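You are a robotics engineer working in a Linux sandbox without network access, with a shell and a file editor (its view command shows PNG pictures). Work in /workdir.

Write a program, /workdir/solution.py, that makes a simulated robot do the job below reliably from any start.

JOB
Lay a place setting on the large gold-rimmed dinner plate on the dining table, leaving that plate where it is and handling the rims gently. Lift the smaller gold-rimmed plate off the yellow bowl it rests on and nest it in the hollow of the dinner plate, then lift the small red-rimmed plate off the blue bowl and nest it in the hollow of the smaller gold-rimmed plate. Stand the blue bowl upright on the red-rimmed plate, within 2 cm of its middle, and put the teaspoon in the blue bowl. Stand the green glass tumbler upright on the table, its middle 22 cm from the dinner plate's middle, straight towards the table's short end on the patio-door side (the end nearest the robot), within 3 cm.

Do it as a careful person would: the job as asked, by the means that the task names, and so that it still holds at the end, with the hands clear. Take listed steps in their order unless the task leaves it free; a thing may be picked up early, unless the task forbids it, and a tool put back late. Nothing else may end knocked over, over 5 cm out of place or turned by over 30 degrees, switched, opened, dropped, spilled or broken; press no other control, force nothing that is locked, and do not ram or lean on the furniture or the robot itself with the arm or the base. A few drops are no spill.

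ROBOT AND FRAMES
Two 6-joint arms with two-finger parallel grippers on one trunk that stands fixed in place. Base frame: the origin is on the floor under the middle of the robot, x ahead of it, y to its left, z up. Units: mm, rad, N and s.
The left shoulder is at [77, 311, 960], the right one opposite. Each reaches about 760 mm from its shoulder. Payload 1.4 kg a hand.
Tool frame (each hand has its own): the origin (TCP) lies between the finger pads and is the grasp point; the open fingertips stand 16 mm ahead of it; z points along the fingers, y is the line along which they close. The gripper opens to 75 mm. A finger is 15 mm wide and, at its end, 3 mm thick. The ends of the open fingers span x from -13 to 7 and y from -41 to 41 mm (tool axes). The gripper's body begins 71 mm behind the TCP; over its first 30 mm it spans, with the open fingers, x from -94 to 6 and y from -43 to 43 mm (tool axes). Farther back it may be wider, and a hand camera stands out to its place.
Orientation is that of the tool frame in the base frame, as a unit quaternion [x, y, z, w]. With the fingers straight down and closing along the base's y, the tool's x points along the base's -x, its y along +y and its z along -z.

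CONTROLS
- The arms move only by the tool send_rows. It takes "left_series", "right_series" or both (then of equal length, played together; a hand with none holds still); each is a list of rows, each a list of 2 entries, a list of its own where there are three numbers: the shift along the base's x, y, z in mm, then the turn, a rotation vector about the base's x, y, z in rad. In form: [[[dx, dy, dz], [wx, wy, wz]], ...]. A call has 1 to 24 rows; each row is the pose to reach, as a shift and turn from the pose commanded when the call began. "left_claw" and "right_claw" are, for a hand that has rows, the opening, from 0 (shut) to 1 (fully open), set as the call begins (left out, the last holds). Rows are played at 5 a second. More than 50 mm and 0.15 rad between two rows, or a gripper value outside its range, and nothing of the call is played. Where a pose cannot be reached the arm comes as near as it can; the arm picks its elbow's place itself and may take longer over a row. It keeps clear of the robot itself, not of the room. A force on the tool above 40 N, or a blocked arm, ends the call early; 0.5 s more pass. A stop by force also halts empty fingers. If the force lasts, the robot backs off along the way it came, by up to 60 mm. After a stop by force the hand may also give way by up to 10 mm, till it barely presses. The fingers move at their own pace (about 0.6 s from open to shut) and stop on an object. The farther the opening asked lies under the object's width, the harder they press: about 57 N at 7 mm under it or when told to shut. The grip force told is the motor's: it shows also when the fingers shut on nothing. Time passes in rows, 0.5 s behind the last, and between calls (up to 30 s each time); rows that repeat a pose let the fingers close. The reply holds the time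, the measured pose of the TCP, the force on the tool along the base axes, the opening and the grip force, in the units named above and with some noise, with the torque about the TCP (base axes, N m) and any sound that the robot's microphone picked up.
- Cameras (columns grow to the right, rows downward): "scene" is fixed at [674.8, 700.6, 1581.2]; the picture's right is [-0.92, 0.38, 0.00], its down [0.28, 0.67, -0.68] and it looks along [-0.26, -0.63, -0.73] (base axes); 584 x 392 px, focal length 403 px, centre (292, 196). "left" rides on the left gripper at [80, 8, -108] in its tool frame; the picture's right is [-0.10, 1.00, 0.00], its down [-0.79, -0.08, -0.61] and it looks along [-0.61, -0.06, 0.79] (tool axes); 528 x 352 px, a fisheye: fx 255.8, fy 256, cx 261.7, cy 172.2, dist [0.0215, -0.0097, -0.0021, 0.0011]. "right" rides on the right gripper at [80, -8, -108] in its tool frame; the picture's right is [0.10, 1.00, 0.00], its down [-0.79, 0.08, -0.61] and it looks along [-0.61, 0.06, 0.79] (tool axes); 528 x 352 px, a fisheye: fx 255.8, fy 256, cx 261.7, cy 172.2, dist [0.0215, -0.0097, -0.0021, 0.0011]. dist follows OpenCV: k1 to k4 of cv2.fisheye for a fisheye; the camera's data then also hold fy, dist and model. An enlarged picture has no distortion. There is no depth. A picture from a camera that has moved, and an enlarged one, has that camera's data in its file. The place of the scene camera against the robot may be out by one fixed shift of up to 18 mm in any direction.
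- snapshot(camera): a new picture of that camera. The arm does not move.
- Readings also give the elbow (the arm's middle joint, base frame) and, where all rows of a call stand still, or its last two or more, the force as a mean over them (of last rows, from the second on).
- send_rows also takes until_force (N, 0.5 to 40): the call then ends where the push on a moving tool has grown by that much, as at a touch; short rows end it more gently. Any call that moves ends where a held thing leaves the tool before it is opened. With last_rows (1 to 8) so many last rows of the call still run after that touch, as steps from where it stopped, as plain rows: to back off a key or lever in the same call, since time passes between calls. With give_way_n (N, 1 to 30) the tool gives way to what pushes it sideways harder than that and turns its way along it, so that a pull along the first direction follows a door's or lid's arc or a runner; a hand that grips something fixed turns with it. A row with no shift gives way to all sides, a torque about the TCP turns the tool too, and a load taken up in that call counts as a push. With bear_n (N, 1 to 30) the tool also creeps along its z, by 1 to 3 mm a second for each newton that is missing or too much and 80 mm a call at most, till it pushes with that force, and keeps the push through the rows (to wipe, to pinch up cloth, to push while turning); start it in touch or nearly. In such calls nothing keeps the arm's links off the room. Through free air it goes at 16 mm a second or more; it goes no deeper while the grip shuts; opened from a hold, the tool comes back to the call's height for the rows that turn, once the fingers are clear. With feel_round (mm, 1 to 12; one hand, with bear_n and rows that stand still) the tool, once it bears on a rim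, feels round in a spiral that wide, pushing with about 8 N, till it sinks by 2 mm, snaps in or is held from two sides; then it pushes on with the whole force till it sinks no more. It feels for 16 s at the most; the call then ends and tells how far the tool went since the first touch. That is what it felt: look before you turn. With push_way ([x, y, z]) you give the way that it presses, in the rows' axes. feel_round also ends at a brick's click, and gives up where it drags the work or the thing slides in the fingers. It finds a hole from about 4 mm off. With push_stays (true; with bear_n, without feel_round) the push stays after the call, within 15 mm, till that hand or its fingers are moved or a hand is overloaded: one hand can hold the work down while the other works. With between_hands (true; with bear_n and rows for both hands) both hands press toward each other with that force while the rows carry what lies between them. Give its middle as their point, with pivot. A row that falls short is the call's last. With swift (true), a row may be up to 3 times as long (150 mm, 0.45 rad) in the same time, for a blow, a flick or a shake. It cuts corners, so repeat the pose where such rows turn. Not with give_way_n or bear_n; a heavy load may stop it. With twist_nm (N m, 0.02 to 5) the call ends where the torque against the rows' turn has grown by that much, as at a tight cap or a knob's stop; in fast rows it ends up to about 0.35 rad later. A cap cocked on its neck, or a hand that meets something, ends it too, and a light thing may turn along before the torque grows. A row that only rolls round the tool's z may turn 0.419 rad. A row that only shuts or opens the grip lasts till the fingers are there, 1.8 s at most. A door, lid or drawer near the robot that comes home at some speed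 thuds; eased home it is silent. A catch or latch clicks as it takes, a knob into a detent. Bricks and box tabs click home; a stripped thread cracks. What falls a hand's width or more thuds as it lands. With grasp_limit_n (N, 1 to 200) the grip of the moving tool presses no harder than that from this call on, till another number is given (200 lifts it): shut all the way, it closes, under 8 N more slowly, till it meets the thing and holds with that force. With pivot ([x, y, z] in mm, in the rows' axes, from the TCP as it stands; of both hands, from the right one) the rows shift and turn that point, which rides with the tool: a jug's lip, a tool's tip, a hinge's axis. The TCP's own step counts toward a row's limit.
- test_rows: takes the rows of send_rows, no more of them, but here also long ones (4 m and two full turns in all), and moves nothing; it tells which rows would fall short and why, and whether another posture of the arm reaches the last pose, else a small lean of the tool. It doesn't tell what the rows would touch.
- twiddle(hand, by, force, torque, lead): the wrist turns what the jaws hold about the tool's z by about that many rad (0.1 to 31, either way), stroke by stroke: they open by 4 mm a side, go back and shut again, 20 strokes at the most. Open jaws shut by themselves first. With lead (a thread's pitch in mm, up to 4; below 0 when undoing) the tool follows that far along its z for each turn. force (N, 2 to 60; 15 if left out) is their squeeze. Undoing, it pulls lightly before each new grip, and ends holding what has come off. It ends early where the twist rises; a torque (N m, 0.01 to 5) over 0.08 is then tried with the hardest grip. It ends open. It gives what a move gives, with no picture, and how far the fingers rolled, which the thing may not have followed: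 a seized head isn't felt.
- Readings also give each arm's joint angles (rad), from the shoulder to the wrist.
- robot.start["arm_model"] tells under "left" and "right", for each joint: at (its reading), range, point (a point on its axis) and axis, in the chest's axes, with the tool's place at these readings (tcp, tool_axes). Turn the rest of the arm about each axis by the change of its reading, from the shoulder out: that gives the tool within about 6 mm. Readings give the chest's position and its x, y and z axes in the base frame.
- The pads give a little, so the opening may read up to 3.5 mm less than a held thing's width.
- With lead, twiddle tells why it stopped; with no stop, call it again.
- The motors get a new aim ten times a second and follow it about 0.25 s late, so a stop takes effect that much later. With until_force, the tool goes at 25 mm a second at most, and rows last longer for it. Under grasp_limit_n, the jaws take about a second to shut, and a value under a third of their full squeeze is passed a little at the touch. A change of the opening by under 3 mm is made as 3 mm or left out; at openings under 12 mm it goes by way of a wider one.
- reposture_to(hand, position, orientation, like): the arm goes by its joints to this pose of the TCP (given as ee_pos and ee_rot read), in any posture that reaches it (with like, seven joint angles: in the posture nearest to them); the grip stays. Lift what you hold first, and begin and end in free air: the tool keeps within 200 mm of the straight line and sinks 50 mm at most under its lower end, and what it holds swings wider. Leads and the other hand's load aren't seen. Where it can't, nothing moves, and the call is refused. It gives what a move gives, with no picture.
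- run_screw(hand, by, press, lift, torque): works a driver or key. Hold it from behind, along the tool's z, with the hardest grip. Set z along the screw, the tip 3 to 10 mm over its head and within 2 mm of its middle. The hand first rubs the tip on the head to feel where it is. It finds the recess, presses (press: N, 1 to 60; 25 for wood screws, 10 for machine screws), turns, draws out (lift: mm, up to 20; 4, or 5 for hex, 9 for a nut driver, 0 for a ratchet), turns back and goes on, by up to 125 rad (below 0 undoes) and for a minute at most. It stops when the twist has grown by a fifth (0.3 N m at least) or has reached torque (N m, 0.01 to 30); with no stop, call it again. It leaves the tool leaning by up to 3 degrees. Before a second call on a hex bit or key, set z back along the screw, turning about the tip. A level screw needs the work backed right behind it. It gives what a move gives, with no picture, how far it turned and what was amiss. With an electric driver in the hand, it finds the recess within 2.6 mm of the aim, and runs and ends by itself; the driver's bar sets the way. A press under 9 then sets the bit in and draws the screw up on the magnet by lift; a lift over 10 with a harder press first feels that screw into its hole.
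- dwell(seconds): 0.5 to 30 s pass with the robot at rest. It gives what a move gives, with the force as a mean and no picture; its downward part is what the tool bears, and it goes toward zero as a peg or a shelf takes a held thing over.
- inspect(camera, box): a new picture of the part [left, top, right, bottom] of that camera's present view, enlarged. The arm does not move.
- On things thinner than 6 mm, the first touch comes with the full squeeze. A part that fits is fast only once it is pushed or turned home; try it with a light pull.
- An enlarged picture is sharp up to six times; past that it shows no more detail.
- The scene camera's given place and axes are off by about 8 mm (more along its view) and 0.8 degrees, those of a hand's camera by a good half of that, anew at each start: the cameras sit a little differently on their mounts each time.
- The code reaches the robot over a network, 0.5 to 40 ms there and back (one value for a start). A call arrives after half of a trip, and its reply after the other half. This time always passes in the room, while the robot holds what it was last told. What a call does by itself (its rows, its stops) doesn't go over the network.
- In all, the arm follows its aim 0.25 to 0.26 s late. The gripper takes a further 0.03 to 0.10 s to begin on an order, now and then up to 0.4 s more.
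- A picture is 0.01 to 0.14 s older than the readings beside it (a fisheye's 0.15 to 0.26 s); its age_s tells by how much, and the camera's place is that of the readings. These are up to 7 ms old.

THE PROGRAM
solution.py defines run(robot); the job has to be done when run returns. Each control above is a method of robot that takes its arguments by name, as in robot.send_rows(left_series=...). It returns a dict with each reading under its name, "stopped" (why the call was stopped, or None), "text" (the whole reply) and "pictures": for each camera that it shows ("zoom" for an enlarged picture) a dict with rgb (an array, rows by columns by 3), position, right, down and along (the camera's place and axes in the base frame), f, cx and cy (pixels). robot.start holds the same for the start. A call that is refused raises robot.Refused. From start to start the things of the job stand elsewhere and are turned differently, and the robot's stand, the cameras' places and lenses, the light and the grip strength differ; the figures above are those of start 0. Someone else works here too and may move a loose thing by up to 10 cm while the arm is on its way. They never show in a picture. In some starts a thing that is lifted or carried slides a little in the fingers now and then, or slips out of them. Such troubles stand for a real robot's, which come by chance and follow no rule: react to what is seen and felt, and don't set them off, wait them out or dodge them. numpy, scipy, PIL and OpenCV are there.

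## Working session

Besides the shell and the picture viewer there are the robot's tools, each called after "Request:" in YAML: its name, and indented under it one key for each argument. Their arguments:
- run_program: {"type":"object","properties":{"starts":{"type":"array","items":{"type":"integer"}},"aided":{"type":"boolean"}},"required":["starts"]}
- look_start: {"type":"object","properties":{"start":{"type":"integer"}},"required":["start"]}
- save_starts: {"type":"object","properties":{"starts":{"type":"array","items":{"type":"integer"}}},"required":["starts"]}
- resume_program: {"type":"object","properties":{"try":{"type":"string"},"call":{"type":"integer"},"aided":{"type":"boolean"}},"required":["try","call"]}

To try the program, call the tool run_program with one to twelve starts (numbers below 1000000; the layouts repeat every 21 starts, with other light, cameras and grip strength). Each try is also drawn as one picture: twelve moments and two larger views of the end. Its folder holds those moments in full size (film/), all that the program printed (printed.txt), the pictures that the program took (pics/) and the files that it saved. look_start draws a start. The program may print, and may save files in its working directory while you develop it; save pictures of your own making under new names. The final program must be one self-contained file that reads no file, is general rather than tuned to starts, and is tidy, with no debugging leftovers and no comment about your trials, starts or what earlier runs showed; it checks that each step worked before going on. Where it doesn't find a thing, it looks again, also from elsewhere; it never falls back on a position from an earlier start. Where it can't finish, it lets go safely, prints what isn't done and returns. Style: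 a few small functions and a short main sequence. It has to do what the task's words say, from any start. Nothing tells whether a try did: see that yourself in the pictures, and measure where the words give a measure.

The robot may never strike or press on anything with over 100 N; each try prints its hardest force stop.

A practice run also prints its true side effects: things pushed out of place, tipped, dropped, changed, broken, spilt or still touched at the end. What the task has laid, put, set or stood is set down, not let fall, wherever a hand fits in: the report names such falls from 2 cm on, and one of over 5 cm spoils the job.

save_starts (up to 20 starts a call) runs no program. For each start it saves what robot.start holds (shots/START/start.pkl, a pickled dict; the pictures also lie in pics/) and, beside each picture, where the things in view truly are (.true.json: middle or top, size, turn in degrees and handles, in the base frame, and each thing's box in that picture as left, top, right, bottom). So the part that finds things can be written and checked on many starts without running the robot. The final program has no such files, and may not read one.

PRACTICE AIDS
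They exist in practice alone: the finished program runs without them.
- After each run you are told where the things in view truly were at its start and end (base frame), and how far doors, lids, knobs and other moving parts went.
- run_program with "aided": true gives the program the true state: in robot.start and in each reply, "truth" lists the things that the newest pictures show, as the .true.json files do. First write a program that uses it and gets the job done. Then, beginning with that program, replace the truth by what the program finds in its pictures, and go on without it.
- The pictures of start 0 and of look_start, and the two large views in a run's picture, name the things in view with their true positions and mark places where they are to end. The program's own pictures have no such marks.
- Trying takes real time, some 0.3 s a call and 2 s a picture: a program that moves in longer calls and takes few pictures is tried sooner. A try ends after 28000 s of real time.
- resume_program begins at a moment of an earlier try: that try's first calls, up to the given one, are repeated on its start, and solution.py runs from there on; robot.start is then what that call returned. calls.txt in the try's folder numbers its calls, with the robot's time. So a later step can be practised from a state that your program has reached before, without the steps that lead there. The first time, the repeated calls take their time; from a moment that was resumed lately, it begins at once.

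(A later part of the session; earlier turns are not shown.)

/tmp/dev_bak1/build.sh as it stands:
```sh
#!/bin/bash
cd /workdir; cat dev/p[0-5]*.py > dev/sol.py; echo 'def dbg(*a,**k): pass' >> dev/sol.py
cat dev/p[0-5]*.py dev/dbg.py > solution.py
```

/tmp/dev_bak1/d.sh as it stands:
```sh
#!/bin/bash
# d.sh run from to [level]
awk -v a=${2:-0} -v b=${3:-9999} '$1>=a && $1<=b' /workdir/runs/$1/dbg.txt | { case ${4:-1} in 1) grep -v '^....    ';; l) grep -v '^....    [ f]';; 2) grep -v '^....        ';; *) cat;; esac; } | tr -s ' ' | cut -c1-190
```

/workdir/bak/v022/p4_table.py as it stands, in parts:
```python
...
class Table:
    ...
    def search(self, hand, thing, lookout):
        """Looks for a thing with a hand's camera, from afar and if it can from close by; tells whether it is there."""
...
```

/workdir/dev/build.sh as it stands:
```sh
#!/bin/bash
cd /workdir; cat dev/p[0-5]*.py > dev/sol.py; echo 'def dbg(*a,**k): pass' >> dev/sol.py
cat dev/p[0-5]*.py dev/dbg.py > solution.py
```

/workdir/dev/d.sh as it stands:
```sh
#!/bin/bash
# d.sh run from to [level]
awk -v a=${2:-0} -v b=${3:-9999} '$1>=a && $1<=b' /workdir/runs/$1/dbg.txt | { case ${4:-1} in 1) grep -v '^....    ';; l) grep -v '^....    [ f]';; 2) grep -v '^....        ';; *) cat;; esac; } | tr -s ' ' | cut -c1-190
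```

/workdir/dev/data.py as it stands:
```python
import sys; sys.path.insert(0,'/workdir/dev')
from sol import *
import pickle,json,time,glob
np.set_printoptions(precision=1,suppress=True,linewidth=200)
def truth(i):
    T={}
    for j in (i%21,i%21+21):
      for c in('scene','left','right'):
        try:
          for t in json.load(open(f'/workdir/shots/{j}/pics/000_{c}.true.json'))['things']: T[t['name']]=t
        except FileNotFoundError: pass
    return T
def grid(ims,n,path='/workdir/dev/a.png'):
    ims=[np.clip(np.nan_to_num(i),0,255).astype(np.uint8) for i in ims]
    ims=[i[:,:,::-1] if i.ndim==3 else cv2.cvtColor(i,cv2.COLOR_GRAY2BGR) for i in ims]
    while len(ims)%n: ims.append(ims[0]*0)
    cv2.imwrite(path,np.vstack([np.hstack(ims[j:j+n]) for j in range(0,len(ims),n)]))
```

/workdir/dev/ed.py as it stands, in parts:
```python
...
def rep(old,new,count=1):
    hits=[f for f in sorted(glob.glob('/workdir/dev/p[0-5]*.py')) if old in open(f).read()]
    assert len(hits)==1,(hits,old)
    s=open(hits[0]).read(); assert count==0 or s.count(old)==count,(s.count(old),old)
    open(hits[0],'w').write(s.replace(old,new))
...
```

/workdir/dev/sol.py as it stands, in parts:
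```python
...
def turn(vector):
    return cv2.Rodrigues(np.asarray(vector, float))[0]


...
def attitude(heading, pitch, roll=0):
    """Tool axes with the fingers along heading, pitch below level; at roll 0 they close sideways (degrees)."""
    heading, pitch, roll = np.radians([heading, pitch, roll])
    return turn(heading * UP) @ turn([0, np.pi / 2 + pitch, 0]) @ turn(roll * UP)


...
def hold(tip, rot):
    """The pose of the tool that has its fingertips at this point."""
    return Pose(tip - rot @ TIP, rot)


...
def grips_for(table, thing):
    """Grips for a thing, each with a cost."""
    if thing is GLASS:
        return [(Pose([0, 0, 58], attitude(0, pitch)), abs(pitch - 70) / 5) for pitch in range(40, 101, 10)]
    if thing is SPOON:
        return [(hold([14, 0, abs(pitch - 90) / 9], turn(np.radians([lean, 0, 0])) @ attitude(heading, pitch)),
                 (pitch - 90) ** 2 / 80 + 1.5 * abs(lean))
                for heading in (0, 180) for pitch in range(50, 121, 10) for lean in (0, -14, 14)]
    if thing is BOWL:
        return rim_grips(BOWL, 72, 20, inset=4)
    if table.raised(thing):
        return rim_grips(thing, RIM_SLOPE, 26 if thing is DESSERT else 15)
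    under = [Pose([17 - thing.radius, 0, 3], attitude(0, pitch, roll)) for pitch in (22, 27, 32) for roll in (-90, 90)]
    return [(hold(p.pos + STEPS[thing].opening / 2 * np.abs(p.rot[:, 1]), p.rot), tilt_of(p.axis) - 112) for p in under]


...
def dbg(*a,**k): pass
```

```bash
cd /workdir && cp -r dev bak/tmp 2>/dev/null; rm -rf bak/tmp; mkdir -p bak/v025 && cp dev/p[0-5]*.py bak/v025/; for r in 146 125 141; do echo == $r; grep -n -E 'spoon|SETBACK|!!' runs/025_start$r/dbg.txt | grep -v '^[0-9]*:....        ' | tr -s ' ' | cut -c1-200; done
```

```text
== 146
167:143 find teaspoon [183.1 296. 770. ]/[0. 0.] 0.48
168:144 find teaspoon [187.9 291.6 770. ]/[0. 0.] 0.50
169:145 find teaspoon [484.4 -9.8 770. ]/[0. 0.] 0.38
170:146 find teaspoon [483.2 -11.7 770. ]/[0. 0.] 0.35
171:147 find teaspoon [ 225. -106.4 770. ]/[0. 0.] 0.44
172:148 find teaspoon [ 225.2 -106.4 770. ]/[0. 0.] 0.38
173:149 find teaspoon [438.6 202.1 770. ]/[0. 0.] 0.36
174:150 find teaspoon [196.6 287.9 770. ]/[0. 0.] 0.52
175:151 find teaspoon [194.4 288.1 770. ]/[0. 0.] 0.50
176:152 find teaspoon [ 568.2 -430.4 770. ]/[0. 0.] 0.46
177:153 find teaspoon [ 568.7 -430.5 770. ]/[0. 0.] 0.45
178:154 find teaspoon [ 212.6 -434.8 770. ]/[0. 0.] 0.47
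179:155 find teaspoon [ 231.2 -432.3 770. ]/[0. 0.] 0.43
180:156 find teaspoon [471. 464.6 770. ]/[0. 0.] 0.45
181:157 find teaspoon [457.3 464.8 770. ]/[0. 0.] 0.41
182:158 find teaspoon [196.6 286.6 770. ]/[0. 0.] 0.49
183:159 find teaspoon [189.9 290.7 770. ]/[0. 0.] 0.49
184:160 find teaspoon [183.1 296. 770. ]/[0. 0.] 0.48
185:161 find teaspoon [187. 292.2 770. ]/[0. 0.] 0.50
186:162 find teaspoon [484.2 -10.6 770. ]/[0. 0.] 0.38
187:163 find teaspoon [483.5 -12.3 770. ]/[0. 0.] 0.34
188:164 find teaspoon [218.6 25. 770. ]/[0. 0.] 0.44
189:165 find teaspoon [221.5 25.6 770. ]/[0. 0.] 0.40
190:166 find teaspoon [438.7 204.5 770. ]/[0. 0.] 0.36
191:167 find teaspoon [197.1 287.6 770. ]/[0. 0.] 0.52
192:168 find teaspoon [194.7 288.7 770. ]/[0. 0.] 0.49
193:169 find teaspoon [ 568.2 -430.4 770. ]/[0. 0.] 0.47
194:170 find teaspoon [ 568.7 -430.5 770. ]/[0. 0.] 0.45
195:171 find teaspoon [ 212.5 -433.6 770. ]/[0. 0.] 0.47
196:172 find teaspoon [ 237.7 -427.6 770. ]/[0. 0.] 0.42
197:173 find teaspoon [470.1 464.3 770. ]/[0. 0.] 0.44
198:174 find teaspoon [473.2 470.7 770. ]/[0. 0.] 0.46
199:175 find teaspoon [196.6 286.6 770. ]/[0. 0.] 0.49
200:176 find teaspoon [189.9 290.7 770. ]/[0. 0.] 0.48
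201:178 find teaspoon [447.6 200.9 770. ]/[0. 0.] 0.68
202:180 find teaspoon [447.8 203.2 770. ]/[0. 0.] 0.70
204:183 PLAN teaspoon left 157.47 [(-62, 73), (-32, 35)] 900.09
205:186 find teaspoon [445.1 199.4 770. ]/[0. 0.] 0.69
209:188 find teaspoon [445.1 194.2 770. ]/[0. 0.] 0.25
210:189 find teaspoon [446.1 198.1 770. ]/[0. 0.] 0.42
211:190 find teaspoon [445.6 199.3 770. ]/[0. 0.] 0.41
218:196 at spoon tip [455.4 217.8 774. ] pitch 72.69 w 0.00 F [-1. 1.6 2.8]
219:198 shut spoon tip [454.4 219.7 771.7] pitch 72.82 w 0.00 F [ 1.5 -0.2 4.2]
220:198 SETBACK the teaspoon is not in the fingers
228:210 find teaspoon [457.2 190.4 770. ]/[0. 0.] 0.27
229:211 find teaspoon [462. 193.4 770. ]/[0. 0.] 0.38
230:212 find teaspoon [461.7 193.1 770. ]/[0. 0.] 0.47
231:213 find teaspoon [181.2 292.2 770. ]/[0. 0.] 0.48
232:214 find teaspoon [203.6 283.4 770. ]/[0. 0.] 0.48
233:215 find teaspoon [485. -11. 770.]/[0. 0.] 0.39
234:216 find teaspoon [479.2 -16.1 770. ]/[0. 0.] 0.35
235:217 find teaspoon [222.1 22.5 770. ]/[0. 0.] 0.44
236:218 find teaspoon [230.9 27.2 770. ]/[0. 0.] 0.40
237:219 find teaspoon [485. -10.3 770. ]/[0. 0.] 0.38
238:220 find teaspoon [483.3 -11.4 770. ]/[0. 0.] 0.34
239:221 find teaspoon [197.1 287.6 770. ]/[0. 0.] 0.52
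240:222 find teaspoon [187.7 291.2 770. ]/[0. 0.] 0.48
241:223 find teaspoon [ 568.2 -430.4 770. ]/[0. 0.] 0.46
242:224 find teaspoon [ 569.3 -430.6 770. ]/[0. 0.] 0.45
243:225 find teaspoon [ 212.5 -434.2 770. ]/[0. 0.] 0.45
244:226 find teaspoon [ 232.2 -430.1 770. ]/[0. 0.] 0.41
245:227 find teaspoon [469.2 468.2 770. ]/[0. 0.] 0.45
246:228 find teaspoon [486.3 467. 770. ]/[0. 0.] 0.41
247:229 find teaspoon [196.4 287.4 770. ]/[0. 0.] 0.50
248:230 find teaspoon [188.1 291.4 770. ]/[0. 0.] 0.48
249:231 find teaspoon [183.1 296. 770. ]/[0. 0.] 0.49
250:232 find teaspoon [188. 291.5 770. ]/[0. 0.] 0.49
251:233 find teaspoon [483.7 -10.8 770. ]/[0. 0.] 0.38
252:234 find teaspoon [483.7 -12.3 770. ]/[0. 0.] 0.34
253:235 find teaspoon [218.6 27.3 770. ]/[0. 0.] 0.45
254:236 find teaspoon [235.5 22.9 770. ]/[0. 0.] 0.41
255:237 find teaspoon [485. -10.3 770. ]/[0. 0.] 0.38
256:238 find teaspoon [483.3 -11.4 770. ]/[0. 0.] 0.34
257:239 find teaspoon [197.8 286.5 770. ]/[0. 0.] 0.52
258:240 find teaspoon [188. 291.4 770. ]/[0. 0.] 0.48
259:241 find teaspoon [ 568.2 -430.4 770. ]/[0. 0.] 0.46
260:242 find teaspoon [ 568.7 -430.5 770. ]/[0. 0.] 0.45
261:243 find teaspoon [ 213.1 -433.6 770. ]/[0. 0.] 0.46
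262:244 find teaspoon [ 212.1 -433.8 770. ]/[0. 0.] 0.46
263:245 find teaspoon [467.5 469.1 770. ]/[0. 0.] 0.44
264:246 find teaspoon [485.8 473.7 770. ]/[0. 0.] 0.39
265:247 find teaspoon [196.6 286.6 770. ]/[0. 0.] 0.50
266:248 find teaspoon [189.6 290.8 770. ]/[0. 0.] 0.48
267:250 find teaspoon [464.7 196.9 770. ]/[0. 0.] 0.66
268:252 find teaspoon [466.2 199.3 770. ]/[0. 0.] 0.67
270:255 PLAN teaspoon left 188.45 [(-120, 90), (-57, 37)] 900.02
271:258 find teaspoon [463.7 198.3 770. ]/[0. 0.] 0.73
277:262 find teaspoon [466.7 210.3 770. ]/[0. 0.] 0.29
278:263 find teaspoon [470. 346.2 770. ]/[0. 0.] 0.38
279:264 find teaspoon [469.4 347.4 770. ]/[0. 0.] 0.34
287:271 at spoon tip [472.9 212. 770.2] pitch 89.22 w 8.20 F [ 4.2 -0.8 3.9]
288:273 shut spoon tip [472.6 212. 770.2] pitch 88.98 w 7.70 F [ 3.8 -0.6 2.8]
290:274 lift spoon tip [471.3 212.6 897.9] pitch 89.47 w 7.70 F [-0.5 0. -2.4]
293:276 over spoon tip [636.4 -98.7 889.2] pitch 36.61 w 7.70 F [ 7.4 -4.2 1.2]
301:281 low spoon tip [ 636.7 -100. 845.2] pitch 36.61 w 7.70 F [ 0.8 -1.4 -1.3]
304:283 touch spoon tip [635.6 -99.5 820.7] pitch 36.36 w 7.70 F [ 1.1 -0.2 0.7]
306:285 out spoon tip [609.3 -63.8 882.1] pitch 36.50 w 27.50 F [ 3.5 -2.4 -2.2]
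== 125
199:193 find teaspoon [420.8 205.8 770. ]/[0. 0.] 0.79
200:194 find teaspoon [420.9 204.6 770. ]/[0. 0.] 0.86
202:196 PLAN teaspoon left 145.81 [(-62, 73), (-42, 39)] 892.55
203:201 find teaspoon [421.6 200. 770. ]/[0. 0.] 0.72
208:204 find teaspoon [415.9 194.5 770. ]/[0. 0.] 0.51
209:205 find teaspoon [415.9 193.5 770. ]/[0. 0.] 0.55
210:206 find teaspoon [414.9 192.9 770. ]/[0. 0.] 0.51
219:214 at spoon tip [426.7 216.5 773. ] pitch 72.80 w 4.90 F [ 1.9 -0.3 1.4]
220:216 shut spoon tip [428.2 217. 773. ] pitch 72.70 w 0.00 F [-2. -0.4 1.9]
221:216 SETBACK the teaspoon is not in the fingers
243:244 find teaspoon [429.6 201. 770. ]/[0. 0.] 0.88
245:246 PLAN teaspoon left 134.79 [(40, 57), (-54, 45)] 897.80
246:251 find teaspoon [426.7 201.4 770. ]/[0. 0.] 0.73
251:254 find teaspoon [432.1 184.8 770. ]/[0. 0.] 0.28
252:255 find teaspoon [430.9 71.1 770. ]/[0. 0.] 0.36
259:261 at spoon tip [436.9 215.5 776.8] pitch 55.59 w 3.20 F [-4.5 3.8 3. ]
260:263 shut spoon tip [437.5 215.7 777.3] pitch 55.26 w 0.00 F [-2. 1.7 0.9]
261:263 SETBACK the teaspoon is not in the fingers
271:279 find teaspoon [435.4 198.3 770. ]/[0. 0.] 0.85
273:281 PLAN teaspoon left 172.01 [(-116, 90), (-67, 37)] 897.52
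274:286 find teaspoon [435.7 199.6 770. ]/[0. 0.] 0.77
279:289 find teaspoon [433.6 188.9 770. ]/[0. 0.] 0.36
280:290 find teaspoon [430.4 70. 770. ]/[0. 0.] 0.34
288:297 at spoon tip [441.5 211.5 772. ] pitch 89.77 w 11.50 F [-4.2 -0.7 5.1]
289:299 shut spoon tip [441.4 211.4 772.2] pitch 89.66 w 7.90 F [-2. -0.8 2.4]
291:300 lift spoon tip [440.6 210.1 896.2] pitch 89.24 w 7.90 F [ 0.1 -0.4 -2.5]
295:303 over spoon tip [598.7 -94.8 882.8] pitch 37.31 w 7.90 F [-8.2 3.9 -0.5]
301:306 low spoon tip [599.3 -94.1 842.1] pitch 36.29 w 7.90 F [ 6.5 -5. -0.8]
304:308 touch spoon tip [597.1 -94.3 819.8] pitch 36.47 w 7.90 F [-4.9 3.1 0.8]
306:310 out spoon tip [578.9 -54.9 883.9] pitch 36.44 w 27.80 F [ 6.3 -3.5 -0.8]
== 141
172:144 find teaspoon [301.2 286.9 770. ]/[0. 0.] 0.58
173:145 find teaspoon [302.3 288. 770. ]/[0. 0.] 0.78
175:147 PLAN teaspoon left 56.62 [(57, 57), (-79, 80)] 896.15
176:150 find teaspoon [309.1 291.4 770. ]/[0. 0.] 0.61
183:155 find teaspoon [303.2 287.6 770. ]/[0. 0.] 0.50
184:156 find teaspoon [302.9 287.4 770. ]/[0. 0.] 0.50
185:157 find teaspoon [302.5 287.9 770. ]/[0. 0.] 0.51
191:162 at spoon tip [320. 295. 775.6] pitch 56.43 w 0.00 F [-3.4 1.1 6.5]
192:164 shut spoon tip [320.4 295.5 775.9] pitch 56.42 w 0.00 F [-1.9 -1. 4.3]
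193:164 SETBACK the teaspoon is not in the fingers
201:176 find teaspoon [304.5 288.7 770. ]/[0. 0.] 0.79
203:178 PLAN teaspoon left 56.71 [(35, 70), (-100, 80)] 897.77
204:181 find teaspoon [303.5 287.3 770. ]/[0. 0.] 0.72
209:184 find teaspoon [304.3 289.3 770. ]/[0. 0.] 0.67
210:185 find teaspoon [303.8 289. 770. ]/[0. 0.] 0.68
211:186 find teaspoon [304.2 289.5 770. ]/[0. 0.] 0.68
218:192 at spoon tip [315.3 297. 771.1] pitch 70.19 w 7.80 F [-5.9 0.2 10.5]
219:194 shut spoon tip [315.4 297.5 771.5] pitch 70.20 w 7.80 F [-0.3 0.1 4.1]
221:195 lift spoon tip [315.5 296.7 898.7] pitch 70.27 w 7.80 F [ 0.6 -0.3 -3. ]
223:196 over spoon tip [433.4 77.5 892.4] pitch 80.46 w 7.80 F [-4.6 2.7 -1.1]
229:199 low spoon tip [433.3 76.5 845.8] pitch 80.20 w 7.80 F [0.6 0.7 1. ]
232:201 touch spoon tip [432.8 76.7 821.1] pitch 80.20 w 7.80 F [0.1 1.3 2.3]
234:203 out spoon tip [433.1 86.2 906.6] pitch 80.09 w 27.80 F [ 0.5 -1.3 -2.1]
```

```bash
cd /workdir && bash dev/d.sh 025_start146 186 198 3; echo; bash dev/d.sh 025_start125 200 216 3; echo; bash dev/d.sh 025_start125 250 263 3; echo; bash dev/d.sh 025_start141 149 164 3
```

```text
186 find teaspoon [445.1 199.4 770. ]/[0. 0.] 0.69
186 learn left miss [2.8 3.8 0. ] [ 0. -0.] seen 0.69 sd [15.1 70.5 81.1] chi 0.94
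186 errors [0.6 0.1 2. ] [ 0.3 -0. -0.4 -4.1 -0.7 -3.6]
187 go [1.3 0.1 0.3] [-0.3 -0.2 0.1] [-0.1 1.6 1.6] 27.50
188 find teaspoon [445.1 194.2 770. ]/[0. 0.] 0.25
189 find teaspoon [446.1 198.1 770. ]/[0. 0.] 0.42
190 find teaspoon [445.6 199.3 770. ]/[0. 0.] 0.41
191 go [-1.2 -0.8 -1. ] [-0. 0.1 0.1] [-1.7 1.4 2.1] 27.50
192 go [ 1.5 -0.8 0.6] [ 0. -0.3 0. ] [ 2. -0.5 1.9] 27.50
193 go [ 1.5 -1. -4.2] [-0. -0.2 -0.1] [ 0.3 -0.2 6. ] 27.50
194 go [ 1.4 -1.6 -9. ] [-0. -0.2 -0.1] [-4.6 0.6 10. ] 27.70
195 go [ 1.4 -1.2 -13.9] [ 0.1 -0.1 -0.1] [-2. 0.7 13.2] 27.70
196 go [-1.4 0.2 -3.9] [-0.2 0.6 -0.3] [-1. 1.6 2.8] 0.00
196 at spoon tip [455.4 217.8 774. ] pitch 72.69 w 0.00 F [-1. 1.6 2.8]
198 shut spoon tip [454.4 219.7 771.7] pitch 72.82 w 0.00 F [ 1.5 -0.2 4.2]
198 SETBACK the teaspoon is not in the fingers

201 find teaspoon [421.6 200. 770. ]/[0. 0.] 0.72
201 learn left miss [-0.7 4.6 -0. ] [ 0. -0.] seen 0.72 sd [11.5 63.4 75.5] chi 0.62
201 errors [-23.5 2.5 2.2] [ 0.1 -0.3 0.3 -4.1 -0.5 -3.6]
202 go [1.5 0.6 1.1] [-0.2 -0.4 0.1] [2.8 0.4 1.1] 28.20
203 go [ 0.4 -1. 1. ] [-0. -0.2 -0.3] [ 1.4 -1.1 0.6] 28.20
204 find teaspoon [415.9 194.5 770. ]/[0. 0.] 0.51
205 find teaspoon [415.9 193.5 770. ]/[0. 0.] 0.55
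206 find teaspoon [414.9 192.9 770. ]/[0. 0.] 0.51
207 go [-1.5 -1.7 -0.7] [ 0. 0. -0.2] [-2.8 1.2 1.2] 28.20
208 go [ 1.4 -0. 2. ] [ 0.2 -0. -0.2] [ 3.1 1. -0.1] 28.20
209 go [0.6 0.7 0.3] [-0.1 -0.2 0.1] [-1.5 -0.4 -0.4] 28.20
210 go [1.5 1.1 0. ] [-0.2 -0.1 0.3] [-1.1 1.1 0.8] 28.20
211 go [ 1.2 -0.5 -5. ] [-0.1 -0.1 -0. ] [-2.1 0.7 2.8] 28.20
212 go [ 1.2 -0.5 -9.8] [-0.1 -0.1 -0. ] [-3.3 -0.5 9.8] 28.20
213 go [ 1.2 -0.1 -14.8] [-0.1 -0.1 -0. ] [-4.7 0.9 12.1] 28.30
214 go [-1.4 0.1 -3.4] [ 0.1 0.5 -0.1] [ 1.9 -0.3 1.4] 4.90
214 at spoon tip [426.7 216.5 773. ] pitch 72.80 w 4.90 F [ 1.9 -0.3 1.4]
216 shut spoon tip [428.2 217. 773. ] pitch 72.70 w 0.00 F [-2. -0.4 1.9]
216 SETBACK the teaspoon is not in the fingers

251 find teaspoon [426.7 201.4 770. ]/[0. 0.] 0.73
251 learn left miss [ 3. -0.4 0. ] [ 0. -0.] seen 0.73 sd [17.5 7.8 96.2] chi 0.46
251 errors [-22.8 2.8 2. ] [ 0.2 -0.6 0.1 -4. -0.7 -3.7]
252 go [ 3.1 -0.1 2.1] [-0.2 -0.7 -0.1] [-3.4 3.3 2.5] 44.80
253 go [ 0.5 -0.4 1.5] [-0.4 -0.4 0.3] [-0.7 -0.5 -1.2] 27.80
254 find teaspoon [432.1 184.8 770. ]/[0. 0.] 0.28
255 find teaspoon [430.9 71.1 770. ]/[0. 0.] 0.36
256 go [-2.9 1.4 -2.7] [-0.2 0.2 0. ] [-5.1 2.1 2.3] 27.80
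257 go [ 0.4 -1.5 0.9] [0.1 0. 0. ] [ 0.2 -2.1 0.3] 27.80
258 go [ 1.4 -1.9 -1.8] [ 0. 0.2 -0. ] [-2.2 0.8 3.5] 27.80
259 go [ 1.3 -1.1 -6.7] [-0.5 0.5 0.1] [-4.8 1.7 6.1] 27.80
260 go [ 1.3 -1.2 -11.6] [-1.2 0.8 -0.1] [-6.3 1. 9.2] 27.80
261 go [-2.3 0.9 -3.6] [ 0.5 0.7 -0.2] [-4.5 3.8 3. ] 3.20
261 at spoon tip [436.9 215.5 776.8] pitch 55.59 w 3.20 F [-4.5 3.8 3. ]
263 shut spoon tip [437.5 215.7 777.3] pitch 55.26 w 0.00 F [-2. 1.7 0.9]
263 SETBACK the teaspoon is not in the fingers

150 find teaspoon [309.1 291.4 770. ]/[0. 0.] 0.61
150 learn left miss [-6.7 -3.4 0. ] [-0. 0.] seen 0.61 sd [87.8 69.4 81.7] chi 1.37
150 errors [-3.7 -9.3 -0.2] [ 0.8 0.1 0.1 1.9 1.3 -0.8]
151 go [ 0.8 -1.4 1.4] [-0.1 -0.2 -0.1] [-0.4 -1.7 1.7] 28.10
152 go [2.2 0.5 1.3] [ 0. -0.6 0.2] [-0.1 0.9 -1.9] 28.10
153 go [-2. -0.2 -1.4] [-0.1 0.7 -0.2] [-0.6 0.6 -1.5] 28.10
154 go [-1.1 0. -0.7] [0.1 0.1 0.3] [-3.1 0.9 0. ] 28.10
155 find teaspoon [303.2 287.6 770. ]/[0. 0.] 0.50
156 find teaspoon [302.9 287.4 770. ]/[0. 0.] 0.50
157 find teaspoon [302.5 287.9 770. ]/[0. 0.] 0.51
158 go [0.5 0.5 0. ] [0.2 0.1 0. ] [-0.8 -1.1 3.7] 28.10
159 go [ 0.4 -0. -0.5] [-0. -0. -0.] [-0.2 -0.5 2.6] 28.10
160 go [ 0.3 -0. -4.2] [-0. -0. -0.] [-2. -0.6 8.6] 27.80
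161 go [ 0.2 -0.1 -8.8] [-0.1 0. 0.4] [-4.4 -0.4 16.1] 27.80
162 go [-6.4 0.3 -4.4] [-0.1 1.3 0.4] [-3.4 1.1 6.5] 0.00
162 at spoon tip [320. 295. 775.6] pitch 56.43 w 0.00 F [-3.4 1.1 6.5]
164 shut spoon tip [320.4 295.5 775.9] pitch 56.42 w 0.00 F [-1.9 -1. 4.3]
164 SETBACK the teaspoon is not in the fingers
```

```bash
cd /workdir && cat > dev/sp2.py <<'E'
import glob,re,sys,numpy as np
rows=[]
for f in sorted(glob.glob('/workdir/runs/0*/dbg.txt')):
    run=f.split('/')[-2]
    if int(run[:3])<int(sys.argv[1]): continue
    plan=None
    for l in open(f):
        if 'PLAN teaspoon' in l: plan=re.search(r'(left|right) ([\d.]+) \[\((-?\d+), (-?\d+)\)',l).groups()
        if ' at spoon' in l: at=l
        if 'shut spoon' in l:
            g=lambda l:(np.array(re.search(r'tip \[(.*?)\]',l).group(1).split(),float),float(re.search(r' w ([\d.-]+)',l).group(1)),float(re.search(r'pitch ([\d.-]+)',l).group(1)),np.array(re.search(r'F \[(.*?)\]',l).group(1).split(),float))
            a,s=g(at),g(l)
            rows.append((run,plan,a,s))
for r in sorted(rows,key=lambda r:r[2][2]):
    if len(sys.argv)>2 or r[3][1]<5 or r[2][2]<75: print(r[0],r[1],'z',r[2][0][2],'Fz',r[2][3][2],'w',r[2][1],r[3][1], 'MISS' if r[3][1]<0.8 else '')
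p=np.array([r[2][2] for r in rows]); m=np.array([r[3][1]<0.8 for r in rows])
for lo,hi in ((45,55),(55,65),(65,75),(75,85),(85,95)): print(lo,hi,((p>=lo)&(p<hi)).sum(),m[(p>=lo)&(p<hi)].sum())
E
python dev/sp2.py 14
```

```text
021_start109 ('left', '82.53', '-68', '50') z 772.9 Fz 4.0 w 7.4 7.4 
020_start105 ('left', '84.96', '-21', '50') z 773.2 Fz 7.2 w 7.9 7.9 
019_start104 ('right', '226.30', '65', '50') z 785.1 Fz 1.7 w 9.1 8.4 
022_start122 ('left', '41.89', '-5', '50') z 771.6 Fz 1.9 w 8.6 8.1 
023_start139 ('left', '38.22', '-72', '50') z 771.6 Fz 5.7 w 7.8 7.6 
022_start126 ('left', '85.99', '-36', '50') z 772.8 Fz 6.0 w 11.8 8.1 
022_start130 ('left', '82.91', '-68', '50') z 772.5 Fz 6.1 w 8.4 7.7 
025_start125 ('left', '134.79', '40', '57') z 776.8 Fz 3.0 w 3.2 0.0 MISS
025_start141 ('left', '56.62', '57', '57') z 775.6 Fz 6.5 w 0.0 0.0 MISS
020_start97 ('left', '36.88', '-71', '60') z 773.0 Fz 5.9 w 7.7 7.7 
021_start118 ('left', '34.69', '-72', '60') z 773.5 Fz 3.8 w 7.8 7.4 
020_start106 ('left', '61.24', '51', '60') z 773.7 Fz 8.9 w 11.8 8.0 
022_start127 ('left', '54.51', '51', '60') z 773.4 Fz 7.9 w 8.5 7.7 
023_start136 ('right', '53.10', '96', '60') z 770.7 Fz 5.9 w 7.5 7.5 
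016_start76 ('left', '31.63', '-71', '60') z 771.9 Fz 9.7 w 27.5 7.7 
018_start85 ('left', '53.02', '50', '60') z 774.4 Fz 4.4 w 8.2 7.8 
019_start84 ('left', '207.57', '-20', '60') z 771.7 Fz 6.3 w 8.5 7.5 
014_start43 ('left', '54.28', '51', '60') z 774.1 Fz 11.1 w 28.1 8.6 
022_start123 ('left', '22.41', '-76', '70') z 769.5 Fz 11.1 w 7.8 7.5 
018_start84 ('left', '56.31', '-20', '70') z 773.4 Fz 7.1 w 11.0 7.5 
022_start122 ('left', '75.92', '-2', '70') z 772.1 Fz 4.8 w 10.6 0.0 MISS
025_start143 ('left', '76.00', '-2', '70') z 771.3 Fz 10.9 w 7.8 7.8 
025_start122 ('left', '76.36', '-2', '70') z 772.5 Fz 9.4 w 12.2 7.7 
018_start88 ('left', '120.46', '-57', '70') z 770.7 Fz 7.1 w 12.1 7.9 
016_start78 ('left', '36.93', '35', '70') z 770.9 Fz 10.5 w 28.0 8.0 
014_start0 ('left', '55.88', '-8', '70') z 770.3 Fz 8.4 w 27.9 8.1 
020_start99 ('left', '57.10', '35', '70') z 770.7 Fz 12.8 w 13.2 7.9 
014_start0 ('left', '56.38', '-21', '70') z 771.9 Fz 10.2 w 28.2 10.8 
018_start80 ('left', '56.35', '-2', '70') z 771.7 Fz 11.7 w 13.6 8.0 
016_start80 ('left', '56.26', '-2', '70') z 772.0 Fz 11.7 w 28.3 7.7 
014_start20 ('left', '93.81', '64', '70') z 771.9 Fz 5.5 w 28.2 10.1 
025_start141 ('left', '56.71', '35', '70') z 771.1 Fz 10.5 w 7.8 7.8 
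020_start101 ('left', '75.58', '-2', '70') z 772.3 Fz 11.2 w 13.8 8.1 
025_start146 ('left', '157.47', '-62', '73') z 774.0 Fz 2.8 w 0.0 0.0 MISS
025_start125 ('left', '145.81', '-62', '73') z 773.0 Fz 1.4 w 4.9 0.0 MISS
023_start137 ('left', '59.24', '-88', '80') z 826.3 Fz -0.2 w 10.0 0.0 MISS
023_start137 ('left', '59.65', '-87', '80') z 833.8 Fz 0.6 w 0.0 0.0 MISS
023_start137 ('left', '61.48', '-87', '80') z 834.0 Fz 0.1 w 0.0 0.0 MISS
023_start137 ('left', '58.08', '-89', '80') z 843.4 Fz 0.6 w 0.0 0.0 MISS
021_start115 ('right', '46.40', '119', '80') z 776.0 Fz 3.9 w 0.0 0.0 MISS
023_start146 ('left', '156.33', '-24', '90') z 736.9 Fz 4.0 w 4.3 0.0 MISS
023_start146 ('left', '156.08', '-24', '90') z 738.8 Fz 2.2 w 9.9 0.0 MISS
45 55 7 0
55 65 11 2
65 75 17 3
75 85 56 5
85 95 25 2
```

```bash
cd /workdir/dev && cat ed.py && python - <<'E'
from ed import *
rep('''        return [(hold([14, 0, abs(pitch - 90) / 9], turn(np.radians([lean, 0, 0])) @ attitude(heading, pitch)),
                 (pitch - 90) ** 2 / 80 + 1.5 * abs(lean))
                for heading in (0, 180) for pitch in range(50, 121, 10) for lean in (0, -14, 14)]
''','''        return [(hold([14, 0, abs(pitch - 90) / 9], attitude(heading, pitch)), (pitch - 90) ** 2 / 80)
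                for heading in (0, 180) for pitch in range(50, 121, 10)]
''')
E
bash build.sh; timeout 500 python t31.py 'range(84)'
```

```text
import glob
def rep(old,new,count=1):
    hits=[f for f in sorted(glob.glob('/workdir/dev/p[0-5]*.py')) if old in open(f).read()]
    assert len(hits)==1,(hits,old)
    s=open(hits[0]).read(); assert count==0 or s.count(old)==count,(s.count(old),old)
    open(hits[0],'w').write(s.replace(old,new))
def between(a,b,new):
    hits=[f for f in sorted(glob.glob('/workdir/dev/p[0-5]*.py')) if a in open(f).read()]
    assert len(hits)==1,(hits,a)
    s=open(hits[0]).read(); assert s.count(a)==1,a
    i=s.index(a); j=s.index(b,i+1) if b else len(s)
    open(hits[0],'w').write(s[:i]+new+s[j:])
0:83l 1:37l 2:50l 3:27l 4:81l 5:22l 6:19l 7:50l 8:57l 9:33l 10:50l 11:21l 12:52l 13:37l 14:43l 15:50l 16:16l 17:68l 18:18l 19:38l 20:88l 21:64r 22:53l 23:73l 24:30l 25:81l 26:17l 27:16l 28:57l 29:50l 30:26l 31:42l 32:41l 33:48l 34:38l 35:42l 36:38l 37:21l 38:43l 39:24l 40:26l 41:87r 42:82l 43:34l 44:54l 45:38l 46:81l 47:191l 48:24l 49:52l 50:43l 51:38l 52:22r 53:118l 54:53l 55:37l 56:37l 57:16l 58:24l 59:44l 60:26l 61:25l 62:75l 63:83l 64:54l 65:79l 66:26l 67:79r 68:24l 69:21l 70:50l 71:42l 72:34l 73:90l 74:31l 75:57l 76:37l 77:42l 78:69l 79:55l 80:68l 81:19l 82:45l 83:87l
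```

Request:
run_program:
  starts: [145,147,148,149,150,151,152,153,154,155,156,157]

```text
start 145: the program ran to its end; ended at 392 s after 280 calls; force stops 0; side effects: none; picture: runs/026_start145/film.png
truly, at the start (base frame, mm): gold rimmed dessert plate middle [530.0, 320.0, 859.0], turned -180.0 degrees; gold rimmed dinner plate middle [534.0, 56.0, 781.0], turned 180.0 degrees; holiday side plate middle [530.0, -209.0, 834.0], turned -180.0 degrees; blue cereal bowl middle [530.0, -210.0, 802.0], turned -180.0 degrees; green juice tumbler middle [361.0, -172.0, 813.0], turned 174.0 degrees; teaspoon middle [329.0, 273.0, 773.0], turned -151.0 degrees; pewter centerpiece dish middle [520.0, 750.0, 810.0], turned -180.0 degrees; yellow latte bowl middle [530.0, 320.0, 810.0], turned -180.0 degrees
truly, at the end (base frame, mm): gold rimmed dessert plate middle [533.0, 55.0, 782.0], turned 150.0 degrees; gold rimmed dinner plate middle [534.0, 56.0, 781.0], turned 180.0 degrees; holiday side plate middle [534.0, 53.0, 785.0], turned 165.0 degrees; blue cereal bowl middle [533.0, 52.0, 813.0], turned 178.0 degrees; green juice tumbler middle [539.0, -167.0, 813.0], turned 173.0 degrees; teaspoon middle [554.0, 57.0, 821.0], turned -160.0 degrees; yellow latte bowl middle [530.0, 320.0, 810.0], turned 180.0 degrees
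Setback with the teaspoon: stopped in row 7 (left hand): the held thing left the tool; the commanded pose is now the measured one
The place is laid.

start 147: the program ran to its end; ended at 397 s after 241 calls; force stops 0; side effects: none; picture: runs/026_start147/film.png
truly, at the start (base frame, mm): gold rimmed dessert plate middle [530.0, 320.0, 859.0], turned -180.0 degrees; gold rimmed dinner plate middle [614.0, 19.0, 781.0], turned 180.0 degrees; holiday side plate middle [530.0, -209.0, 834.0], turned -180.0 degrees; blue cereal bowl middle [530.0, -210.0, 802.0], turned -180.0 degrees; green juice tumbler middle [311.0, -146.0, 813.0], turned 94.0 degrees; teaspoon middle [357.0, 115.0, 773.0], turned -21.0 degrees; yellow latte bowl middle [530.0, 320.0, 810.0], turned -180.0 degrees; pewter centerpiece dish middle [520.0, 750.0, 810.0], turned -180.0 degrees
truly, at the end (base frame, mm): gold rimmed dessert plate middle [613.0, 18.0, 782.0], turned 159.0 degrees; gold rimmed dinner plate middle [614.0, 19.0, 781.0], turned 180.0 degrees; holiday side plate middle [615.0, 19.0, 785.0], turned -149.0 degrees; blue cereal bowl middle [612.0, 23.0, 813.0], turned 178.0 degrees; green juice tumbler middle [617.0, -189.0, 813.0], turned 95.0 degrees; teaspoon middle [597.0, 4.0, 821.0], turned 28.0 degrees
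The place is laid.

start 148: the program ran to its end; ended at 384 s after 233 calls; force stops 0; side effects: none; picture: runs/026_start148/film.png
truly, at the start (base frame, mm): gold rimmed dessert plate middle [530.0, 320.0, 859.0], turned -180.0 degrees; gold rimmed dinner plate middle [562.0, 48.0, 781.0], turned 180.0 degrees; holiday side plate middle [530.0, -209.0, 834.0], turned -180.0 degrees; blue cereal bowl middle [530.0, -210.0, 802.0], turned -180.0 degrees; green juice tumbler middle [285.0, -74.0, 813.0], turned 137.0 degrees; teaspoon middle [372.0, 268.0, 773.0], turned 51.0 degrees; pewter centerpiece dish middle [520.0, 750.0, 810.0], turned -180.0 degrees; yellow latte bowl middle [530.0, 320.0, 810.0], turned -180.0 degrees
truly, at the end (base frame, mm): gold rimmed dessert plate middle [561.0, 47.0, 782.0], turned 150.0 degrees; gold rimmed dinner plate middle [562.0, 48.0, 781.0], turned -180.0 degrees; holiday side plate middle [564.0, 46.0, 785.0], turned -180.0 degrees; blue cereal bowl middle [562.0, 46.0, 813.0], turned -178.0 degrees; green juice tumbler middle [563.0, -171.0, 813.0], turned 137.0 degrees; teaspoon middle [558.0, 25.0, 821.0], turned 73.0 degrees
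The place is laid.

start 149: the program ran to its end; ended at 302 s after 213 calls; force stops 0; side effects: none; picture: runs/026_start149/film.png
truly, at the start (base frame, mm): gold rimmed dessert plate middle [530.0, 220.0, 859.0], turned -180.0 degrees; gold rimmed dinner plate middle [582.0, -58.0, 781.0], turned 180.0 degrees; holiday side plate middle [530.0, -309.0, 834.0], turned -180.0 degrees; blue cereal bowl middle [530.0, -310.0, 802.0], turned -180.0 degrees; green juice tumbler middle [286.0, -63.0, 813.0], turned 25.0 degrees; teaspoon middle [345.0, 115.0, 773.0], turned 100.0 degrees; yellow latte bowl middle [530.0, 220.0, 810.0], turned -180.0 degrees; pewter centerpiece dish middle [520.0, 650.0, 810.0], turned -180.0 degrees; red ceramic tree middle [830.0, 250.0, 880.0], turned -180.0 degrees
truly, at the end (base frame, mm): gold rimmed dessert plate middle [580.0, -58.0, 782.0], turned 158.0 degrees; gold rimmed dinner plate middle [582.0, -58.0, 781.0], turned 180.0 degrees; holiday side plate middle [582.0, -57.0, 785.0], turned 180.0 degrees; blue cereal bowl middle [581.0, -59.0, 813.0], turned 171.0 degrees; green juice tumbler middle [580.0, -280.0, 813.0], turned 24.0 degrees; teaspoon middle [595.0, -76.0, 821.0], turned 130.0 degrees; yellow latte bowl middle [530.0, 220.0, 810.0], turned 180.0 degrees; pewter centerpiece dish middle [520.0, 650.0, 810.0], turned -180.0 degrees
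The place is laid.

start 150: the program ran to its end; ended at 303 s after 217 calls; force stops 0; side effects: none; picture: runs/026_start150/film.png
truly, at the start (base frame, mm): gold rimmed dessert plate middle [480.0, 270.0, 859.0], turned -180.0 degrees; gold rimmed dinner plate middle [443.0, 7.0, 781.0], turned 180.0 degrees; holiday side plate middle [480.0, -259.0, 834.0], turned -180.0 degrees; blue cereal bowl middle [480.0, -260.0, 802.0], turned -180.0 degrees; green juice tumbler middle [238.0, -247.0, 813.0], turned -2.0 degrees; teaspoon middle [265.0, 261.0, 773.0], turned 102.0 degrees; yellow latte bowl middle [480.0, 270.0, 810.0], turned -180.0 degrees; red ceramic tree middle [780.0, 300.0, 880.0], turned -180.0 degrees; pewter centerpiece dish middle [470.0, 700.0, 810.0], turned -180.0 degrees
truly, at the end (base frame, mm): gold rimmed dessert plate middle [442.0, 7.0, 782.0], turned 160.0 degrees; gold rimmed dinner plate middle [443.0, 7.0, 781.0], turned 180.0 degrees; holiday side plate middle [441.0, 7.0, 785.0], turned -165.0 degrees; blue cereal bowl middle [442.0, 8.0, 813.0], turned -168.0 degrees; green juice tumbler middle [448.0, -209.0, 813.0], turned -1.0 degrees; teaspoon middle [454.0, -9.0, 821.0], turned 130.0 degrees; yellow latte bowl middle [480.0, 270.0, 810.0], turned 180.0 degrees
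The place is laid.

start 151: the program ran to its end; ended at 329 s after 266 calls; force stops 0; side effects: none; picture: runs/026_start151/film.png
truly, at the start (base frame, mm): gold rimmed dessert plate middle [530.0, 220.0, 859.0], turned -180.0 degrees; gold rimmed dinner plate middle [523.0, -80.0, 781.0], turned 180.0 degrees; holiday side plate middle [530.0, -309.0, 834.0], turned -180.0 degrees; blue cereal bowl middle [530.0, -310.0, 802.0], turned -180.0 degrees; green juice tumbler middle [306.0, -137.0, 813.0], turned -107.0 degrees; teaspoon middle [303.0, 49.0, 773.0], turned -68.0 degrees; yellow latte bowl middle [530.0, 220.0, 810.0], turned -180.0 degrees; pewter centerpiece dish middle [520.0, 650.0, 810.0], turned -180.0 degrees; red ceramic tree middle [830.0, 250.0, 880.0], turned -180.0 degrees
truly, at the end (base frame, mm): gold rimmed dessert plate middle [526.0, -80.0, 782.0], turned 137.0 degrees; gold rimmed dinner plate middle [523.0, -80.0, 781.0], turned 180.0 degrees; holiday side plate middle [527.0, -82.0, 785.0], turned -161.0 degrees; blue cereal bowl middle [526.0, -82.0, 813.0], turned -156.0 degrees; green juice tumbler middle [528.0, -297.0, 813.0], turned -107.0 degrees; teaspoon middle [536.0, -62.0, 821.0], turned -100.0 degrees; yellow latte bowl middle [530.0, 220.0, 810.0], turned -180.0 degrees
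The place is laid.

start 152: the program ran to its end; ended at 282 s after 202 calls; force stops 0; side effects: none; picture: runs/026_start152/film.png
truly, at the start (base frame, mm): gold rimmed dessert plate middle [530.0, 320.0, 859.0], turned -180.0 degrees; gold rimmed dinner plate middle [495.0, 97.0, 781.0], turned 180.0 degrees; holiday side plate middle [530.0, -209.0, 834.0], turned -180.0 degrees; blue cereal bowl middle [530.0, -210.0, 802.0], turned -180.0 degrees; green juice tumbler middle [308.0, 48.0, 813.0], turned -21.0 degrees; teaspoon middle [368.0, 315.0, 773.0], turned 99.0 degrees; pewter centerpiece dish middle [520.0, 750.0, 810.0], turned -180.0 degrees; yellow latte bowl middle [530.0, 320.0, 810.0], turned -180.0 degrees
truly, at the end (base frame, mm): gold rimmed dessert plate middle [494.0, 94.0, 782.0], turned 161.0 degrees; gold rimmed dinner plate middle [495.0, 97.0, 781.0], turned 180.0 degrees; holiday side plate middle [493.0, 95.0, 785.0], turned -164.0 degrees; blue cereal bowl middle [495.0, 95.0, 813.0], turned 177.0 degrees; green juice tumbler middle [491.0, -123.0, 813.0], turned -22.0 degrees; teaspoon middle [506.0, 77.0, 820.0], turned 122.0 degrees; yellow latte bowl middle [530.0, 320.0, 810.0], turned 180.0 degrees
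The place is laid.

start 153: the program ran to its end; ended at 280 s after 204 calls; force stops 0; side effects: none; picture: runs/026_start153/film.png
truly, at the start (base frame, mm): gold rimmed dessert plate middle [480.0, 220.0, 859.0], turned -180.0 degrees; gold rimmed dinner plate middle [449.0, -75.0, 781.0], turned 180.0 degrees; holiday side plate middle [480.0, -309.0, 834.0], turned -180.0 degrees; blue cereal bowl middle [480.0, -310.0, 802.0], turned -180.0 degrees; green juice tumbler middle [341.0, -295.0, 813.0], turned 16.0 degrees; teaspoon middle [282.0, 172.0, 773.0], turned -114.0 degrees; yellow latte bowl middle [480.0, 220.0, 810.0], turned -180.0 degrees; pewter centerpiece dish middle [470.0, 650.0, 810.0], turned -180.0 degrees
truly, at the end (base frame, mm): gold rimmed dessert plate middle [447.0, -74.0, 782.0], turned 149.0 degrees; gold rimmed dinner plate middle [449.0, -75.0, 781.0], turned 180.0 degrees; holiday side plate middle [445.0, -74.0, 785.0], turned -152.0 degrees; blue cereal bowl middle [446.0, -75.0, 813.0], turned 175.0 degrees; green juice tumbler middle [452.0, -291.0, 813.0], turned 16.0 degrees; teaspoon middle [471.0, -80.0, 822.0], turned 171.0 degrees; yellow latte bowl middle [480.0, 220.0, 810.0], turned 179.0 degrees; pewter centerpiece dish middle [470.0, 650.0, 810.0], turned -180.0 degrees
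The place is laid.

start 154: the program ran to its end; ended at 317 s after 226 calls; force stops 0; side effects: none; picture: runs/026_start154/film.png
truly, at the start (base frame, mm): gold rimmed dessert plate middle [580.0, 270.0, 859.0], turned -180.0 degrees; gold rimmed dinner plate middle [613.0, -15.0, 781.0], turned 180.0 degrees; holiday side plate middle [580.0, -259.0, 834.0], turned -180.0 degrees; blue cereal bowl middle [580.0, -260.0, 802.0], turned -180.0 degrees; green juice tumbler middle [435.0, -218.0, 813.0], turned -80.0 degrees; teaspoon middle [390.0, 257.0, 773.0], turned -155.0 degrees; yellow latte bowl middle [580.0, 270.0, 810.0], turned -180.0 degrees; pewter centerpiece dish middle [570.0, 700.0, 810.0], turned -180.0 degrees
truly, at the end (base frame, mm): gold rimmed dessert plate middle [612.0, -14.0, 782.0], turned 159.0 degrees; gold rimmed dinner plate middle [613.0, -15.0, 781.0], turned 180.0 degrees; holiday side plate middle [613.0, -14.0, 785.0], turned 170.0 degrees; blue cereal bowl middle [612.0, -14.0, 813.0], turned -174.0 degrees; green juice tumbler middle [617.0, -233.0, 813.0], turned -81.0 degrees; teaspoon middle [629.0, -27.0, 820.0], turned 147.0 degrees; yellow latte bowl middle [580.0, 270.0, 810.0], turned 180.0 degrees
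Setback with the blue bowl: stopped in row 3 (right hand): the held thing left the tool; the commanded pose is now the measured one
The place is laid.

start 155: the program ran to its end; ended at 290 s after 208 calls; force stops 0; side effects: none; picture: runs/026_start155/film.png
truly, at the start (base frame, mm): gold rimmed dessert plate middle [530.0, 270.0, 859.0], turned -180.0 degrees; gold rimmed dinner plate middle [544.0, -14.0, 781.0], turned 180.0 degrees; holiday side plate middle [530.0, -259.0, 834.0], turned -180.0 degrees; blue cereal bowl middle [530.0, -260.0, 802.0], turned -180.0 degrees; green juice tumbler middle [349.0, -168.0, 813.0], turned 118.0 degrees; teaspoon middle [379.0, 226.0, 773.0], turned -123.0 degrees; yellow latte bowl middle [530.0, 270.0, 810.0], turned -180.0 degrees; pewter centerpiece dish middle [520.0, 700.0, 810.0], turned -180.0 degrees; red ceramic tree middle [830.0, 300.0, 880.0], turned -180.0 degrees
truly, at the end (base frame, mm): gold rimmed dessert plate middle [544.0, -15.0, 782.0], turned 149.0 degrees; gold rimmed dinner plate middle [544.0, -14.0, 781.0], turned -180.0 degrees; holiday side plate middle [543.0, -15.0, 785.0], turned -141.0 degrees; blue cereal bowl middle [543.0, -17.0, 813.0], turned -173.0 degrees; green juice tumbler middle [544.0, -229.0, 813.0], turned 119.0 degrees; teaspoon middle [564.0, -14.0, 820.0], turned -165.0 degrees; yellow latte bowl middle [530.0, 270.0, 810.0], turned 180.0 degrees
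The place is laid.

start 156: the program ran to its end; ended at 294 s after 209 calls; force stops 0; side effects: none; picture: runs/026_start156/film.png
truly, at the start (base frame, mm): gold rimmed dessert plate middle [530.0, 320.0, 859.0], turned -180.0 degrees; gold rimmed dinner plate middle [602.0, 65.0, 781.0], turned 180.0 degrees; holiday side plate middle [530.0, -209.0, 834.0], turned -180.0 degrees; blue cereal bowl middle [530.0, -210.0, 802.0], turned -180.0 degrees; green juice tumbler middle [291.0, -156.0, 813.0], turned 178.0 degrees; teaspoon middle [301.0, 320.0, 773.0], turned 120.0 degrees; pewter centerpiece dish middle [520.0, 750.0, 810.0], turned -180.0 degrees; yellow latte bowl middle [530.0, 320.0, 810.0], turned -180.0 degrees
truly, at the end (base frame, mm): gold rimmed dessert plate middle [599.0, 67.0, 782.0], turned 159.0 degrees; gold rimmed dinner plate middle [602.0, 65.0, 781.0], turned 180.0 degrees; holiday side plate middle [601.0, 66.0, 785.0], turned 172.0 degrees; blue cereal bowl middle [601.0, 67.0, 813.0], turned 178.0 degrees; green juice tumbler middle [603.0, -153.0, 813.0], turned 178.0 degrees; teaspoon middle [617.0, 52.0, 820.0], turned 131.0 degrees; yellow latte bowl middle [530.0, 320.0, 810.0], turned 180.0 degrees
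The place is laid.

start 157: the program ran to its end; ended at 288 s after 202 calls; force stops 0; side effects: none; picture: runs/026_start157/film.png
truly, at the start (base frame, mm): gold rimmed dessert plate middle [530.0, 220.0, 859.0], turned -180.0 degrees; gold rimmed dinner plate middle [520.0, -9.0, 781.0], turned 180.0 degrees; holiday side plate middle [530.0, -309.0, 834.0], turned -180.0 degrees; blue cereal bowl middle [530.0, -310.0, 802.0], turned -180.0 degrees; green juice tumbler middle [393.0, -239.0, 813.0], turned -11.0 degrees; teaspoon middle [322.0, 2.0, 773.0], turned 119.0 degrees; yellow latte bowl middle [530.0, 220.0, 810.0], turned -180.0 degrees; pewter centerpiece dish middle [520.0, 650.0, 810.0], turned -180.0 degrees; red ceramic tree middle [830.0, 250.0, 880.0], turned -180.0 degrees
truly, at the end (base frame, mm): gold rimmed dessert plate middle [518.0, -11.0, 782.0], turned 158.0 degrees; gold rimmed dinner plate middle [520.0, -9.0, 781.0], turned -180.0 degrees; holiday side plate middle [519.0, -11.0, 785.0], turned -180.0 degrees; blue cereal bowl middle [520.0, -11.0, 813.0], turned -180.0 degrees; green juice tumbler middle [522.0, -229.0, 813.0], turned -12.0 degrees; teaspoon middle [531.0, -29.0, 821.0], turned 123.0 degrees; yellow latte bowl middle [530.0, 220.0, 810.0], turned 180.0 degrees; pewter centerpiece dish middle [520.0, 650.0, 810.0], turned -180.0 degrees
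The place is laid.
```

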